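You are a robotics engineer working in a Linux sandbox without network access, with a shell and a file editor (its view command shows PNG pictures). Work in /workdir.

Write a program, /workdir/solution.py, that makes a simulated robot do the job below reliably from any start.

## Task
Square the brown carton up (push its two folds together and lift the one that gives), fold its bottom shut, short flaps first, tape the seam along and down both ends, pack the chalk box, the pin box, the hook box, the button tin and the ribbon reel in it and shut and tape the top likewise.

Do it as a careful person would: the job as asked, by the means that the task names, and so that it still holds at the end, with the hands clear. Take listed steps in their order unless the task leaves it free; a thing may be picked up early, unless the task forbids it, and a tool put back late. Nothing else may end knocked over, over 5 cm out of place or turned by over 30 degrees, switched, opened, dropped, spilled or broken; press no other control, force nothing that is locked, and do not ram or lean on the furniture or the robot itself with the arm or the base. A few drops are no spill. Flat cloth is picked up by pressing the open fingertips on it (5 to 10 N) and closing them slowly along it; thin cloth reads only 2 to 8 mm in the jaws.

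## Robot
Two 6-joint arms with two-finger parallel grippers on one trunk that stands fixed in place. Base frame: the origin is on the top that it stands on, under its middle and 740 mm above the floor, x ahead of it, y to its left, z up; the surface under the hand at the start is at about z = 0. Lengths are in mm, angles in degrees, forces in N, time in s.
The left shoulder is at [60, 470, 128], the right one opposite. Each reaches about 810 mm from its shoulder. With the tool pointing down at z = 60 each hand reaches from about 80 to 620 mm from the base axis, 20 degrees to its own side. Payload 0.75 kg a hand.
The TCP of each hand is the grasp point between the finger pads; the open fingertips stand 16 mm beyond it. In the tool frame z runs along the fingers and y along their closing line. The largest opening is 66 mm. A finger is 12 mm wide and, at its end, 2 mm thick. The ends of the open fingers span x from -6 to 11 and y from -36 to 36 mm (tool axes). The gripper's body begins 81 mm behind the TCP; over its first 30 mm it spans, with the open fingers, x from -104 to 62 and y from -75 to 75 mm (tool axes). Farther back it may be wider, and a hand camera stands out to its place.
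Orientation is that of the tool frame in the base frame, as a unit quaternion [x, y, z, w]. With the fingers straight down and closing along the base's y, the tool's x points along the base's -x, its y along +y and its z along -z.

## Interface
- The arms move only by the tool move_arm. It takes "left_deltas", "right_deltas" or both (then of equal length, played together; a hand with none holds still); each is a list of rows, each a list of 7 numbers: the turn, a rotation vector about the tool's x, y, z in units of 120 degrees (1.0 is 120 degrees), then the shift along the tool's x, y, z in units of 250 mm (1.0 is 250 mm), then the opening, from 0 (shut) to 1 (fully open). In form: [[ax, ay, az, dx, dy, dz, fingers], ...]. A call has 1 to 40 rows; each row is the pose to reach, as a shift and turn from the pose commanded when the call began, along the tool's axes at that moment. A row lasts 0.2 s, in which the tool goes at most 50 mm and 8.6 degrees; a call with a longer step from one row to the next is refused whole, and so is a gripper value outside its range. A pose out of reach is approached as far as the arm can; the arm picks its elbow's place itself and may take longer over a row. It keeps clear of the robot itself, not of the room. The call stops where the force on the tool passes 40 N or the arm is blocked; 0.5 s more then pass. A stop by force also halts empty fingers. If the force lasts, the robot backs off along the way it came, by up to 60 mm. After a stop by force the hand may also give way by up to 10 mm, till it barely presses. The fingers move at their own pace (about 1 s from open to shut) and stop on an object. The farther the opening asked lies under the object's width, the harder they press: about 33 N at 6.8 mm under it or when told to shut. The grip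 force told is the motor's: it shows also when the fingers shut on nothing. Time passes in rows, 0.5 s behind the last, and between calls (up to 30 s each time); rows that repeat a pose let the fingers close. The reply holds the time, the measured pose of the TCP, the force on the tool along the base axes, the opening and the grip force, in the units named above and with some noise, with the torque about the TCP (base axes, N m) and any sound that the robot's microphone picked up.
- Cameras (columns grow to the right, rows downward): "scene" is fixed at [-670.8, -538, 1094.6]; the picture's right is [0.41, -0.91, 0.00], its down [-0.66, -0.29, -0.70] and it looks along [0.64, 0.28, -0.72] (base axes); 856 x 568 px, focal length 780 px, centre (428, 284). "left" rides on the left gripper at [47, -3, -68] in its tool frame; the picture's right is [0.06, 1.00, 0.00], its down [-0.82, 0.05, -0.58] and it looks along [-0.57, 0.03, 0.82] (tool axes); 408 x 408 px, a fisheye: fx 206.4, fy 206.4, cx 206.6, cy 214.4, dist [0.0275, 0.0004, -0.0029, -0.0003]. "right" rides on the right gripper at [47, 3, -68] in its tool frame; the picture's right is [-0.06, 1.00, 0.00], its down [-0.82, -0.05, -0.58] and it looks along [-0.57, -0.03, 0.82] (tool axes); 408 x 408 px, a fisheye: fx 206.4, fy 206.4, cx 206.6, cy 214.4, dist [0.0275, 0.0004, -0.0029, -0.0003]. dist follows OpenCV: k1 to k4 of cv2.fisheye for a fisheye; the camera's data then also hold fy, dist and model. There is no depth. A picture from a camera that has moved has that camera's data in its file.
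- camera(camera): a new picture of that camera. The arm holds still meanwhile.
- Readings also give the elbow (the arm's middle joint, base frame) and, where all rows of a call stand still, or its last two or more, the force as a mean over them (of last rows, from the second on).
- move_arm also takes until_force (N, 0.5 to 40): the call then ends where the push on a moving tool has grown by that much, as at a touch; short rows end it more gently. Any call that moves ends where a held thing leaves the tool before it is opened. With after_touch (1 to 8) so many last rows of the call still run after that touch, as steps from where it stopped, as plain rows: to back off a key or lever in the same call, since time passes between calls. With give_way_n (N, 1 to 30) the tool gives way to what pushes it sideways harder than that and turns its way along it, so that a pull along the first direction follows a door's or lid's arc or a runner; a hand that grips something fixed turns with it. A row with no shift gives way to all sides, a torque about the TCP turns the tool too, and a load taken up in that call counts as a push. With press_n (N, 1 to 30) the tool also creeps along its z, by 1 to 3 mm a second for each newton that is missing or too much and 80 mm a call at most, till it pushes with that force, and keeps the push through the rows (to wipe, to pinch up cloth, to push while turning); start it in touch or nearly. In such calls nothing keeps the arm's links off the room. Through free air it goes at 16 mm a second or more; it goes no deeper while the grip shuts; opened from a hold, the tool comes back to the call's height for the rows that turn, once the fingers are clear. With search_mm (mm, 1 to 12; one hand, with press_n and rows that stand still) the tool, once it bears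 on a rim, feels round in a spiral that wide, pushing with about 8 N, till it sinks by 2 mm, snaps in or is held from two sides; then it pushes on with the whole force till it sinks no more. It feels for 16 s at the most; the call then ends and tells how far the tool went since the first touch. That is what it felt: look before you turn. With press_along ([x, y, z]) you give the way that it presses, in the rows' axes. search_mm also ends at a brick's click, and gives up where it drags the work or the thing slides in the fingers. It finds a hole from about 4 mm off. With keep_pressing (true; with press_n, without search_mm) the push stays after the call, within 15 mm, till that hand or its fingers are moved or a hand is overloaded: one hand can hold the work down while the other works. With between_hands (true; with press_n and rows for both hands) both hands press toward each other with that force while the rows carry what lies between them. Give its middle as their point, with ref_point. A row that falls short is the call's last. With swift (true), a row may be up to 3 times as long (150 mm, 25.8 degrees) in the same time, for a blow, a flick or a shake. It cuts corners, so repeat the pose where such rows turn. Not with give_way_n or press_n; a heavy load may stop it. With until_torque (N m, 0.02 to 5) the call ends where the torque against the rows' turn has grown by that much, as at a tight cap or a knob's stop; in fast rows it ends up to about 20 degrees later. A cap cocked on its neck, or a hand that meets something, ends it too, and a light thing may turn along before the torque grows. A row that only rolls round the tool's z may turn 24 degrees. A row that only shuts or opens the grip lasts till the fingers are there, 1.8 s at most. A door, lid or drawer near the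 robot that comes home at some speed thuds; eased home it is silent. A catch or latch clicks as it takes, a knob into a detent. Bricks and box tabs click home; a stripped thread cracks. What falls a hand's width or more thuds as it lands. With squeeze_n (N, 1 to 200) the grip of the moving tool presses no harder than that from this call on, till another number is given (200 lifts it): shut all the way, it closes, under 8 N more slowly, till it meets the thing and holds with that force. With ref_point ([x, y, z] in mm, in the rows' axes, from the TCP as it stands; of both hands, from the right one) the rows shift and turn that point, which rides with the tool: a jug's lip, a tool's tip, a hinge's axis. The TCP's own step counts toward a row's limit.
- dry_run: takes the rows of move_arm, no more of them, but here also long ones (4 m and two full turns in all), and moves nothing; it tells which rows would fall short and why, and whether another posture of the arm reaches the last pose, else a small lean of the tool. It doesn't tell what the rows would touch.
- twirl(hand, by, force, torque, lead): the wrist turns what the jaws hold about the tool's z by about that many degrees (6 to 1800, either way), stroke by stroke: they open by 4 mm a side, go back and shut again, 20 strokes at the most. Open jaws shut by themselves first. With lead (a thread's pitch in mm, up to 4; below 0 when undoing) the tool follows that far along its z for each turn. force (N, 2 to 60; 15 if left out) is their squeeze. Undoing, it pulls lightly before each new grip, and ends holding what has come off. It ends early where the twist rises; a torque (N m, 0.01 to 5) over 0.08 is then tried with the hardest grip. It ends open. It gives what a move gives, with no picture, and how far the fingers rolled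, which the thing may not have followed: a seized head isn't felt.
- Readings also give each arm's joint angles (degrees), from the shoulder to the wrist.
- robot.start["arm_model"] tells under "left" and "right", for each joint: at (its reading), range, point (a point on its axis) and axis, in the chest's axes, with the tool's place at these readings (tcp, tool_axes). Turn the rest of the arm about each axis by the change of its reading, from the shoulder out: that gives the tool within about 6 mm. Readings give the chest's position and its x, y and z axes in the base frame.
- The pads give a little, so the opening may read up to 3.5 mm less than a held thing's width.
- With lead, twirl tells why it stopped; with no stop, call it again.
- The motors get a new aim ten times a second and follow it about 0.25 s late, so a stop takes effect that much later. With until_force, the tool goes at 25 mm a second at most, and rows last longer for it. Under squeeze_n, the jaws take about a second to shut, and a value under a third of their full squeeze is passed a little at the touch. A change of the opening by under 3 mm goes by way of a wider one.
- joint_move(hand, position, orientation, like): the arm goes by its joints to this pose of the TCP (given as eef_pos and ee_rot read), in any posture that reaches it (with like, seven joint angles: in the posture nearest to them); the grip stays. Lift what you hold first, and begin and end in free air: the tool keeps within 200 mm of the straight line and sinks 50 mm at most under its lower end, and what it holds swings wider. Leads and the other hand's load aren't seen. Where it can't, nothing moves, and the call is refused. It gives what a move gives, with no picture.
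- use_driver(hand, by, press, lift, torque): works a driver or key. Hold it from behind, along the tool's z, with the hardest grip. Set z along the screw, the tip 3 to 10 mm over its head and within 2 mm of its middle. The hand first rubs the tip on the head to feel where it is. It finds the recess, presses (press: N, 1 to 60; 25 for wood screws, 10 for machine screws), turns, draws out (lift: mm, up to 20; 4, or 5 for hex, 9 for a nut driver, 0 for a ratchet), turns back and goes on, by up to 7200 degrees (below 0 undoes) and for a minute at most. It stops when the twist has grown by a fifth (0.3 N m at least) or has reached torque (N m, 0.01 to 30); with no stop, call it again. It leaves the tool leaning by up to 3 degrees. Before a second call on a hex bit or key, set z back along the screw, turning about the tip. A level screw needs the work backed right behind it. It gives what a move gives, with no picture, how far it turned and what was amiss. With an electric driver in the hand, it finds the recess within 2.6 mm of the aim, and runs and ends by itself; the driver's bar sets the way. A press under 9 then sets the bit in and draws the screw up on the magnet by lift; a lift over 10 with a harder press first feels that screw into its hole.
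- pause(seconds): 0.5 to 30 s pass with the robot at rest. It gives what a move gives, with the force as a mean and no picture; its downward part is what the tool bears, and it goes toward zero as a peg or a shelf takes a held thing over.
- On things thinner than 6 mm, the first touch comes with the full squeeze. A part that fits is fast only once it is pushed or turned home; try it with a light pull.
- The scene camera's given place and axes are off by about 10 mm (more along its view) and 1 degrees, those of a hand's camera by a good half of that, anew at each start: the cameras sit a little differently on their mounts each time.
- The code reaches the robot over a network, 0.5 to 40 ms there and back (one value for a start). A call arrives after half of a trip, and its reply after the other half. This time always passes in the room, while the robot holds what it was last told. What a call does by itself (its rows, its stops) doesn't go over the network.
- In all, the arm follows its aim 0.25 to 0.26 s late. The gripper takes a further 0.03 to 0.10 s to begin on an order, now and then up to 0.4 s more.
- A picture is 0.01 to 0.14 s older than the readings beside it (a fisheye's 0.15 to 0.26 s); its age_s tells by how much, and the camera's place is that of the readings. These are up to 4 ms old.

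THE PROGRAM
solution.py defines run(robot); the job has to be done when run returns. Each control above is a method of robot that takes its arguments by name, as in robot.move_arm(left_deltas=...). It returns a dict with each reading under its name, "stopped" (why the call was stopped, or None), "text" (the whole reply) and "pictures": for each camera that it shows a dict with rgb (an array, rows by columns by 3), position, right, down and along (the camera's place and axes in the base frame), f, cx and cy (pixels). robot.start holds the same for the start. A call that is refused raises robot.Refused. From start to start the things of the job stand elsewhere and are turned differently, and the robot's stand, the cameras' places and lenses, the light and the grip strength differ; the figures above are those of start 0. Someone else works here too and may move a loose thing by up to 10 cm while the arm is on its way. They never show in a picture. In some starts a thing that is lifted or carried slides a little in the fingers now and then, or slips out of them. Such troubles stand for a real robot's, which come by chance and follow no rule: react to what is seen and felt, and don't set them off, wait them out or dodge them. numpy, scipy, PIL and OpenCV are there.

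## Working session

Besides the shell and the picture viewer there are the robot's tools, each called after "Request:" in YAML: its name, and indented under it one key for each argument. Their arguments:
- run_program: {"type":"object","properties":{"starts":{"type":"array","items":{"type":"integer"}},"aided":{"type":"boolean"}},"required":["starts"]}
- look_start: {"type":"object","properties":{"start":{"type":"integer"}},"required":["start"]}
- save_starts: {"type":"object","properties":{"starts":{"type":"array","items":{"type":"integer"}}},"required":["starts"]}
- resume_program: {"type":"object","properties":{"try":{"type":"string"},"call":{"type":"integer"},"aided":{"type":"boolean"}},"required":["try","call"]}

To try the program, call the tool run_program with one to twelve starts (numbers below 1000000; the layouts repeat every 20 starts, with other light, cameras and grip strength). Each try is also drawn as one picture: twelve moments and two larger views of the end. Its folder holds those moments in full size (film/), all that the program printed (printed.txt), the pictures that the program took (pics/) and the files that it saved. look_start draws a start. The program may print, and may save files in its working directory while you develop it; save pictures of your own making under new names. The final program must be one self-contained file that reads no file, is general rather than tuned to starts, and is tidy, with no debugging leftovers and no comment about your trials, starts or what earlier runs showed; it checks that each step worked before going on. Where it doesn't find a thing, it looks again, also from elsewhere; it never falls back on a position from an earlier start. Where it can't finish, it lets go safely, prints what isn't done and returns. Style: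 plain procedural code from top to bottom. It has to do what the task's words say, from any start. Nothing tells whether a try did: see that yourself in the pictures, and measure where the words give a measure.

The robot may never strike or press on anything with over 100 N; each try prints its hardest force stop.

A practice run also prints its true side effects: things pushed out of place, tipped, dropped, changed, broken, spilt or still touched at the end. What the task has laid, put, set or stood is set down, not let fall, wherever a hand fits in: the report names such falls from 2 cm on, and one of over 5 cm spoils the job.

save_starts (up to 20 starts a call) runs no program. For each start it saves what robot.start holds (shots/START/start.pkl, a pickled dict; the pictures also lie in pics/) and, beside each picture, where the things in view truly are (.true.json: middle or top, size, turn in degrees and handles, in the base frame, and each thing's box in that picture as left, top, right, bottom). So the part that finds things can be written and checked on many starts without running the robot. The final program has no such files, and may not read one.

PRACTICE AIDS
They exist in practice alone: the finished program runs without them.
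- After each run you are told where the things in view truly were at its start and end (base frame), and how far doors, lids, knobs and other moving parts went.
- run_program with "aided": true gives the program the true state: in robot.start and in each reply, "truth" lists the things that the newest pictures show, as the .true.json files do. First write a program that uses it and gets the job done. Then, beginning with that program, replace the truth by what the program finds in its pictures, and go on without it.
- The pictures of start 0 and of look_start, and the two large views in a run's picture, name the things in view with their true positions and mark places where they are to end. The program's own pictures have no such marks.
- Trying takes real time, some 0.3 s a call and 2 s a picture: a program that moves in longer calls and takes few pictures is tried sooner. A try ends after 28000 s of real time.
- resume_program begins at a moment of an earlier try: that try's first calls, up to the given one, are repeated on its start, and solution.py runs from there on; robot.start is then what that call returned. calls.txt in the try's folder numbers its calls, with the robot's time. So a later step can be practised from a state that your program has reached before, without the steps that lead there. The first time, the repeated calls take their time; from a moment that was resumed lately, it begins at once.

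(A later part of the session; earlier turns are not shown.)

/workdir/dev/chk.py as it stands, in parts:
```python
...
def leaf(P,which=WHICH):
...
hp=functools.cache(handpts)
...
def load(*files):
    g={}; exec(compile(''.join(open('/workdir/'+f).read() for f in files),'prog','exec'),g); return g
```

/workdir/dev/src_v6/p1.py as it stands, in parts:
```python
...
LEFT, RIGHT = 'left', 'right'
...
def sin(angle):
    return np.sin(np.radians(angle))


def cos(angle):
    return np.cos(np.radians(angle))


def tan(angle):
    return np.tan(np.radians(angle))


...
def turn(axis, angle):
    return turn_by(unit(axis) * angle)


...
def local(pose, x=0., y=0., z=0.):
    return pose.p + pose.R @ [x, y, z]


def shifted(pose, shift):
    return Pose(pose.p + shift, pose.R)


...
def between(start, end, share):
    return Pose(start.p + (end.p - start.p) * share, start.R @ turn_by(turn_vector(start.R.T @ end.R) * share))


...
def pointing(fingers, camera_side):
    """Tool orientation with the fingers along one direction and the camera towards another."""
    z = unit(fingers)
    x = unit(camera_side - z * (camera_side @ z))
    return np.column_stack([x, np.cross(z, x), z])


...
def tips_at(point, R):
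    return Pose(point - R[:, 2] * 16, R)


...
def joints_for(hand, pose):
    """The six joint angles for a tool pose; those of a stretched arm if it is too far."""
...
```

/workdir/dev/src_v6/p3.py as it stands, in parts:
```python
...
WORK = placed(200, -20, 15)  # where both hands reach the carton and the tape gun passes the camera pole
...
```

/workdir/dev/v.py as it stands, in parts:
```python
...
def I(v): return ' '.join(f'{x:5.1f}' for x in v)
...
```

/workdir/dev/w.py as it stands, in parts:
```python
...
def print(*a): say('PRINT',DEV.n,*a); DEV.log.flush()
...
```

```bash
cd /workdir && export OMP_NUM_THREADS=1; cat dev/chk.py; python3 dev/c1.py 7 53 | tail -45
```

```text
"""kinematic stand-in with obstacle clearances. use: import chk; g=chk.load(); chk.start(g); call steps; chk.report()"""
import sys,pickle,numpy as np,runpy
sys.path.insert(0,'/workdir/dev')
from col import handpts,box,Rot,rot,unit,ik,LO,HI,shoulder,L3
from lay import truth
from scipy.spatial import cKDTree
LEAF=[(np.array(t['centre'][:2]),t['yaw']) for t in (truth(s)['carton leaflet'] for s in range(20))]
WHICH=[7,15,6,8,0]
def leaf(P,which=WHICH):
    P=P[(P[:,0]>250)&(P[:,1]<0)&(P[:,2]<320)]
    best=99
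    if not len(P): return best
    for s in which:
        c,yaw=LEAF[s]; R=rot([0,0,1],yaw)[:2,:2]; q=(P[:,:2]-c)@R; z=P[:,2]
        d=np.stack([np.abs(q[:,0])-210,(np.abs(q[:,1])-96.5+0.364*z)*0.94,z-265],1)
        best=min(best,(np.linalg.norm(np.maximum(d,0),axis=1)+np.minimum(d.max(1),0)).min())
    return best
def seg(P,a,b):
    t=np.clip((P-a)@(b-a)/((b-a)@(b-a)),0,1); return np.linalg.norm(P-a-t[:,None]*(b-a),axis=1)
def pole(P):
    return min((seg(P,np.array([8,18,85.]),np.array([-150,18,570.]))-23).min(),np.hypot(np.maximum(r-48,0),np.maximum(P[:,2]-64,0)).min(),np.hypot(np.maximum(r-33,0),np.maximum(P[:,2]-115,0)).min())
K=np.arange(0,6.28,0.8)
def tube(a,b,r):
    d=unit(b-a); e=unit(np.cross(d,[0.3,0.5,0.8])); f=np.cross(d,e)
    return (np.linspace(a,b,16)[:,None]+r*(np.outer(np.cos(K),e)+np.outer(np.sin(K),f))).reshape(-1,3)
def disc(c,r,z0,z1): return np.array([[c[0]+r*np.cos(k),c[1]+r*np.sin(k),z] for k in np.arange(0,6.28,0.2) for z in np.linspace(z0,z1,5)])
GUN=np.vstack([box((-60,70),(-12,12),(-12,12)),disc((131,26.5),53,-25,25),disc((236,-34),11.5,-27,27),box((70,225),(-30,0),(-29,29))])
import functools
hp=functools.cache(handpts)
class Fake:
    class Refused(Exception): pass
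    def __init__(s):
        D=np.diag([-1.,1,-1]); s.p={'left':(np.array([395.,470,225]),D),'right':(np.array([299.,-453,230]),D)}; s.g={'left':66,'right':66}
        s.force={'left':[0,0,0],'right':[0,0,0]}; s.extra={}; s.label=''; s.W={}; s.rows=0; s.calls=0; s.q={}; s.start=s.rep(); s.obst={}; s.fine=2
    def rep(s,stopped=None):
        r=dict(stopped=stopped,text='heard: snap' if s.calls%5==0 else '',time_s=s.rows*0.2+s.calls*0.5,pictures={c:dict(right=[1,0,0],down=[0,1,0],along=[0,0,1],position=[0,0,0]) for c in('scene','left','right')})
        for h,(p,R) in s.p.items():
            q=ik(h,p,R); q=np.zeros(6) if q is None else q
            r.update({h+'_eef_pos':list(p),h+'_ee_rot':list(Rot.from_matrix(R).as_quat()),h+'_width':s.g[h],h+'_contact_force':s.force[h],h+'_mean force':s.force[h],h+'_joint angles':list(q[:2])+[0]+list(q[2:])})
        return r
    def camera(s,camera): return s.rep()
    def pause(s,seconds): s.rows+=seconds*5; return s.rep()
    def note(s,k,v,h):
        w=s.W.setdefault(s.label,{})
        if v<w.get(k,(999,))[0]: w[k]=(v,h[0],s.calls,np.round(s.p[h][0]).astype(int).tolist())
    def check(s,moved):
        A={}
        for h,(p,R) in s.p.items():
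            H=hp(round(s.g[h]))
            if h in s.extra: H=np.vstack([H,s.extra[h]])
            H=p+H@R.T; q=ik(h,p,R); sg=-1 if h=='left' else 1
            span=np.linalg.norm(p-R[:,2]*L3-shoulder(h)); A[h]=H
            if h in moved: s.note('reach',600-span,h)
            if q is None: continue
            e=shoulder(h)+rot([0,0,1],sg*q[0])@rot([0,1,0],q[1])@[60,0,300]; A[h]=np.vstack([H,tube(e,p-R[:,2]*L3,32)])
            if h not in moved: continue
            m=np.minimum(q-LO,HI-q); s.note('q%d'%(1,2,4,5,6,7)[m.argmin()],m.min(),h); s.note('sing',q[4],h)
            if h in s.q and np.abs(q-s.q[h]).max()>60: s.note('JUMP',-np.abs(q-s.q[h]).max(),h)
            s.q[h]=q
            if h=='left': s.note('wall',104-300*np.sin(np.radians(-q[1]))*np.sin(np.radians(q[0]))-45*np.cos(np.radians(q[0])),h)
            s.note('pole',pole(A[h]),h); s.note('leaf',leaf(A[h]),h)
            b=shoulder(h); s.note('self',min(seg(H,b*[1,1,0],b).min()-70,seg(H,b,e).min()-40),h)
            for k,f in s.obst.items(): s.note(k,f(H,h),h)
        s.note('hh',cKDTree(A['left']).query(A['right'],distance_upper_bound=40)[0].min(),moved[0])
    def move_arm(s,**k):
        s.calls+=1; p0=dict(s.p); moved=[h for h in s.p if h+'_deltas' in k]; n=len(k[moved[0]+'_deltas']); assert n<=40
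        if 'until_force' in k: n=max(1,int(n*0.6))
        for i in range(n):
            s.rows+=1
            for h in moved:
                r=np.array(k[h+'_deltas'][i]); p,R=p0[h]; new=(p+R@r[3:6]*250,R@Rot.from_rotvec(np.radians(r[:3]*120)).as_matrix())
                assert np.linalg.norm(new[0]-s.p[h][0])<50 and np.degrees(Rot.from_matrix(new[1].T@s.p[h][1]).magnitude())<8.6,(s.label,h,i)
                s.p[h]=new; s.g[h]=r[6]*66 if r[6] else (22 if h in s.extra else 3)
            if i%s.fine==0 or i==n-1: s.check(moved)
        return s.rep('as much as was asked' if 'until_force' in k else None)
LIM=dict(reach=25,wall=15,pole=45,leaf=15,self=15,hh=22,sing=15)
def report(f,full=False):
    for l,w in f.W.items():
        print(l,'; '.join(f"{k} {v[0]:.0f}"+(f" {v[1]}#{v[2]}{v[3]}" if full else v[1]) for k,v in w.items() if v[0]<LIM.get(k,10)))
    f.W={}
def load(*files):
    g={}; exec(compile(''.join(open('/workdir/'+f).read() for f in files),'prog','exec'),g); return g
see_goods 
drag wall 14 l#33[159, 259, 98]; pole 43 l#51[110, -137, 17]
see_sleeve q6 9 r#89[139, -112, 379]
 
open_sleeve 
overbend 
push_past_pole 
stand_on_top q6 3 r#96[-82, -205, 205]
see_carton 
spread_long_flaps 
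fold_short_flaps 
bring_to_work 
fold_long_flaps 
hold_long_flaps pole 43 l#170[123, -38, 168]
see_gun 
take_gun q6 9 r#181[51, -656, 299]
tape_seam pole 31 l#199[99, 49, 198]; hh 11 l#199[115, -9, 198]
put_back 
end_views 
turn_over wall 5 l#245[161, 101, 199]; leaf 11 r#242[222, -128, 190]
see_carton^ wall 8 l#246[159, 96, 210]
spread_long_flaps^ 
see_goods^ 
pick:chalk box 
place:chalk box reach 19 l#273[205, -38, 205]
lies_in^ 
drag^ 
pick:button tin 
place:button tin reach 10 l#320[189, 0, 90]; q6 10 l#320[189, 0, 90]
pick:hook box 
place:hook box reach 19 l#338[205, -38, 205]
pick:ribbon reel 
place:ribbon reel reach 24 l#372[190, 1, 98]
pick:pin box 
place:pin box reach 19 l#390[205, -38, 205]
fold_short_flaps^ 
bring_to_work^ 
fold_long_flaps^ leaf 10 r#439[243, -220, 89]
hold_long_flaps^ pole 10 l#455[123, -38, 95]
see_gun^ 
take_gun^ q6 9 r#466[51, -656, 299]
tape_seam^ pole 9 l#469[123, -38, 90]; hh 11 l#484[115, -9, 125]
end_views^ 
slide_carton^ 
547 1120.1 4
```

```bash
cd /workdir && export OMP_NUM_THREADS=1; diff -q src dev/src_v6; cat > /tmp/t1.py <<'E'
import sys; sys.path.insert(0,'/workdir/dev')
from v import *
def both(angle,height,share,gap,off,box=WORK):
    place = between(box, shifted(WORK, -4 * X), share)
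    a, b = place.R[:, 0], place.R[:, 1]
    centre = local(place, 0, -22 * sin(min(angle,180)), height)
    pivot = pointing(-b - Z * tan(35) - a * tan(25), -Z) @ turn(Z, 240)
    up, pitch = turn(b, -angle-off) @ Z, 32 * cos(angle)
    roller = pointing(b * cos(pitch) - up * sin(pitch), up)
    return tips_at(centre + b * (82 + gap), pivot), tips_at(centre - b * (82 + gap), roller)
for off,st in ((15,((0,100,0),(0, 135, 0), (15, 165, 0.2), (45, 180, 0.4), (90, 190, 0.6), (135, 190, 0.8), (165, 135, 1), (180, 98, 1),(180,68,1))),
   (0,((0,100,0),(0, 135, 0), (15, 165, 0.2), (45, 180, 0.4), (90, 190, 0.6), (135, 190, 0.8), (170, 165, 1), (200, 145, 1),(200,68,1))),
   (-8,((0,100,0),(0, 135, 0), (15, 165, 0.2), (45, 180, 0.4), (90, 190, 0.6), (135, 190, 0.8), (170, 165, 1), (203, 145, 1),(203,68,1)))):
    print('off',off)
    for s in st:
        l,r=both(*s,-8,off); import chk
        H=r.p+chk.hp(66)@r.R.T
        print(s,I(joints_for(RIGHT,r)),'| leaf %.0f'%chk.leaf(H),'low %.0f'%H[:,2].min(),'| L',I(joints_for(LEFT,l)[:3]))
E
python3 /tmp/t1.py
```

```text
off 15
(0, 100, 0)  47.5  -0.5 137.1  95.7  40.1  35.2 | leaf 36 low 59 | L  57.5   1.9 132.7
(0, 135, 0)  47.5  -5.9 134.5  86.1  40.0  47.6 | leaf 48 low 94 | L  57.5  -3.1 130.0
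(15, 165, 0.2)  49.4 -12.8 138.0  93.8  34.3  31.6 | leaf 53 low 120 | L  58.0  -5.7 126.1
(45, 180, 0.4)  46.7 -11.7 146.8 123.8  47.2 -25.2 | leaf 41 low 125 | L  58.6  -5.6 122.7
(90, 190, 0.6)  34.3   3.2 138.1 105.3  78.1 -67.9 | leaf 7 low 113 | L  59.1  -5.4 120.4
(135, 190, 0.8)  35.9   0.1 123.5  78.2  72.0 -88.1 | leaf 26 low 156 | L  58.9  -6.6 121.7
(165, 135, 1)  43.5  -2.7 130.7  78.6  50.3 -115.8 | leaf 39 low 117 | L  58.5  -2.5 129.3
(180, 98, 1)  48.1  -0.6 137.8  96.9  39.8 -145.8 | leaf 45 low 79 | L  58.2   1.8 133.2
(180, 68, 1)  48.1   4.9 139.3 105.0  41.1 -156.4 | leaf 35 low 49 | L  58.2   6.8 134.8
off 0
(0, 100, 0)  44.3   2.9 131.7  83.3  48.1  56.6 | leaf 25 low 63 | L  57.5   1.9 132.7
(0, 135, 0)  44.3  -2.0 129.1  76.8  49.4  66.4 | leaf 37 low 98 | L  57.5  -3.1 130.0
(15, 165, 0.2)  46.1 -10.0 132.7  80.0  42.6  55.4 | leaf 57 low 122 | L  58.0  -5.7 126.1
(45, 180, 0.4)  44.9 -12.6 143.2 110.3  45.1   0.4 | leaf 41 low 124 | L  58.6  -5.6 122.7
(90, 190, 0.6)  34.3   3.2 138.1 105.3  78.1 -52.9 | leaf -1 low 115 | L  59.1  -5.4 120.4
(135, 190, 0.8)  34.8   4.3 121.2  78.9  78.2 -76.5 | leaf 16 low 149 | L  58.9  -6.6 121.7
(170, 165, 1)  42.3  -3.1 124.1  70.6  57.9 -97.8 | leaf 39 low 146 | L  58.4  -6.3 126.8
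(200, 145, 1)  48.4  -8.0 136.5  91.6  39.0 -140.4 | leaf 65 low 122 | L  58.2  -4.7 129.5
(200, 68, 1)  48.4   5.5 141.4 112.6  42.9 -167.9 | leaf 39 low 45 | L  58.2   6.8 134.8
off -8
(0, 100, 0)  42.9   5.2 128.8  79.3  52.9  65.6 | leaf 16 low 61 | L  57.5   1.9 132.7
(0, 135, 0)  42.9   0.4 126.3  74.2  54.6  74.4 | leaf 28 low 96 | L  57.5  -3.1 130.0
(15, 165, 0.2)  44.4  -8.0 129.9  75.8  47.7  65.0 | leaf 53 low 123 | L  58.0  -5.7 126.1
(45, 180, 0.4)  43.8 -12.4 141.1 103.4  45.8  13.7 | leaf 42 low 121 | L  58.6  -5.6 122.7
(90, 190, 0.6)  34.3   3.2 138.1 105.3  78.1 -44.9 | leaf -2 low 113 | L  59.1  -5.4 120.4
(135, 190, 0.8)  34.4   6.4 120.3  79.7  81.3 -70.7 | leaf 13 low 143 | L  58.9  -6.6 121.7
(170, 165, 1)  41.0  -0.3 121.7  69.9  63.0 -91.6 | leaf 31 low 144 | L  58.4  -6.3 126.8
(203, 145, 1)  47.0  -6.8 135.0  88.2  42.2 -133.9 | leaf 58 low 122 | L  58.2  -4.7 129.5
(203, 68, 1)  47.0   6.3 139.8 107.2  44.6 -159.9 | leaf 32 low 45 | L  58.2   6.8 134.8
```

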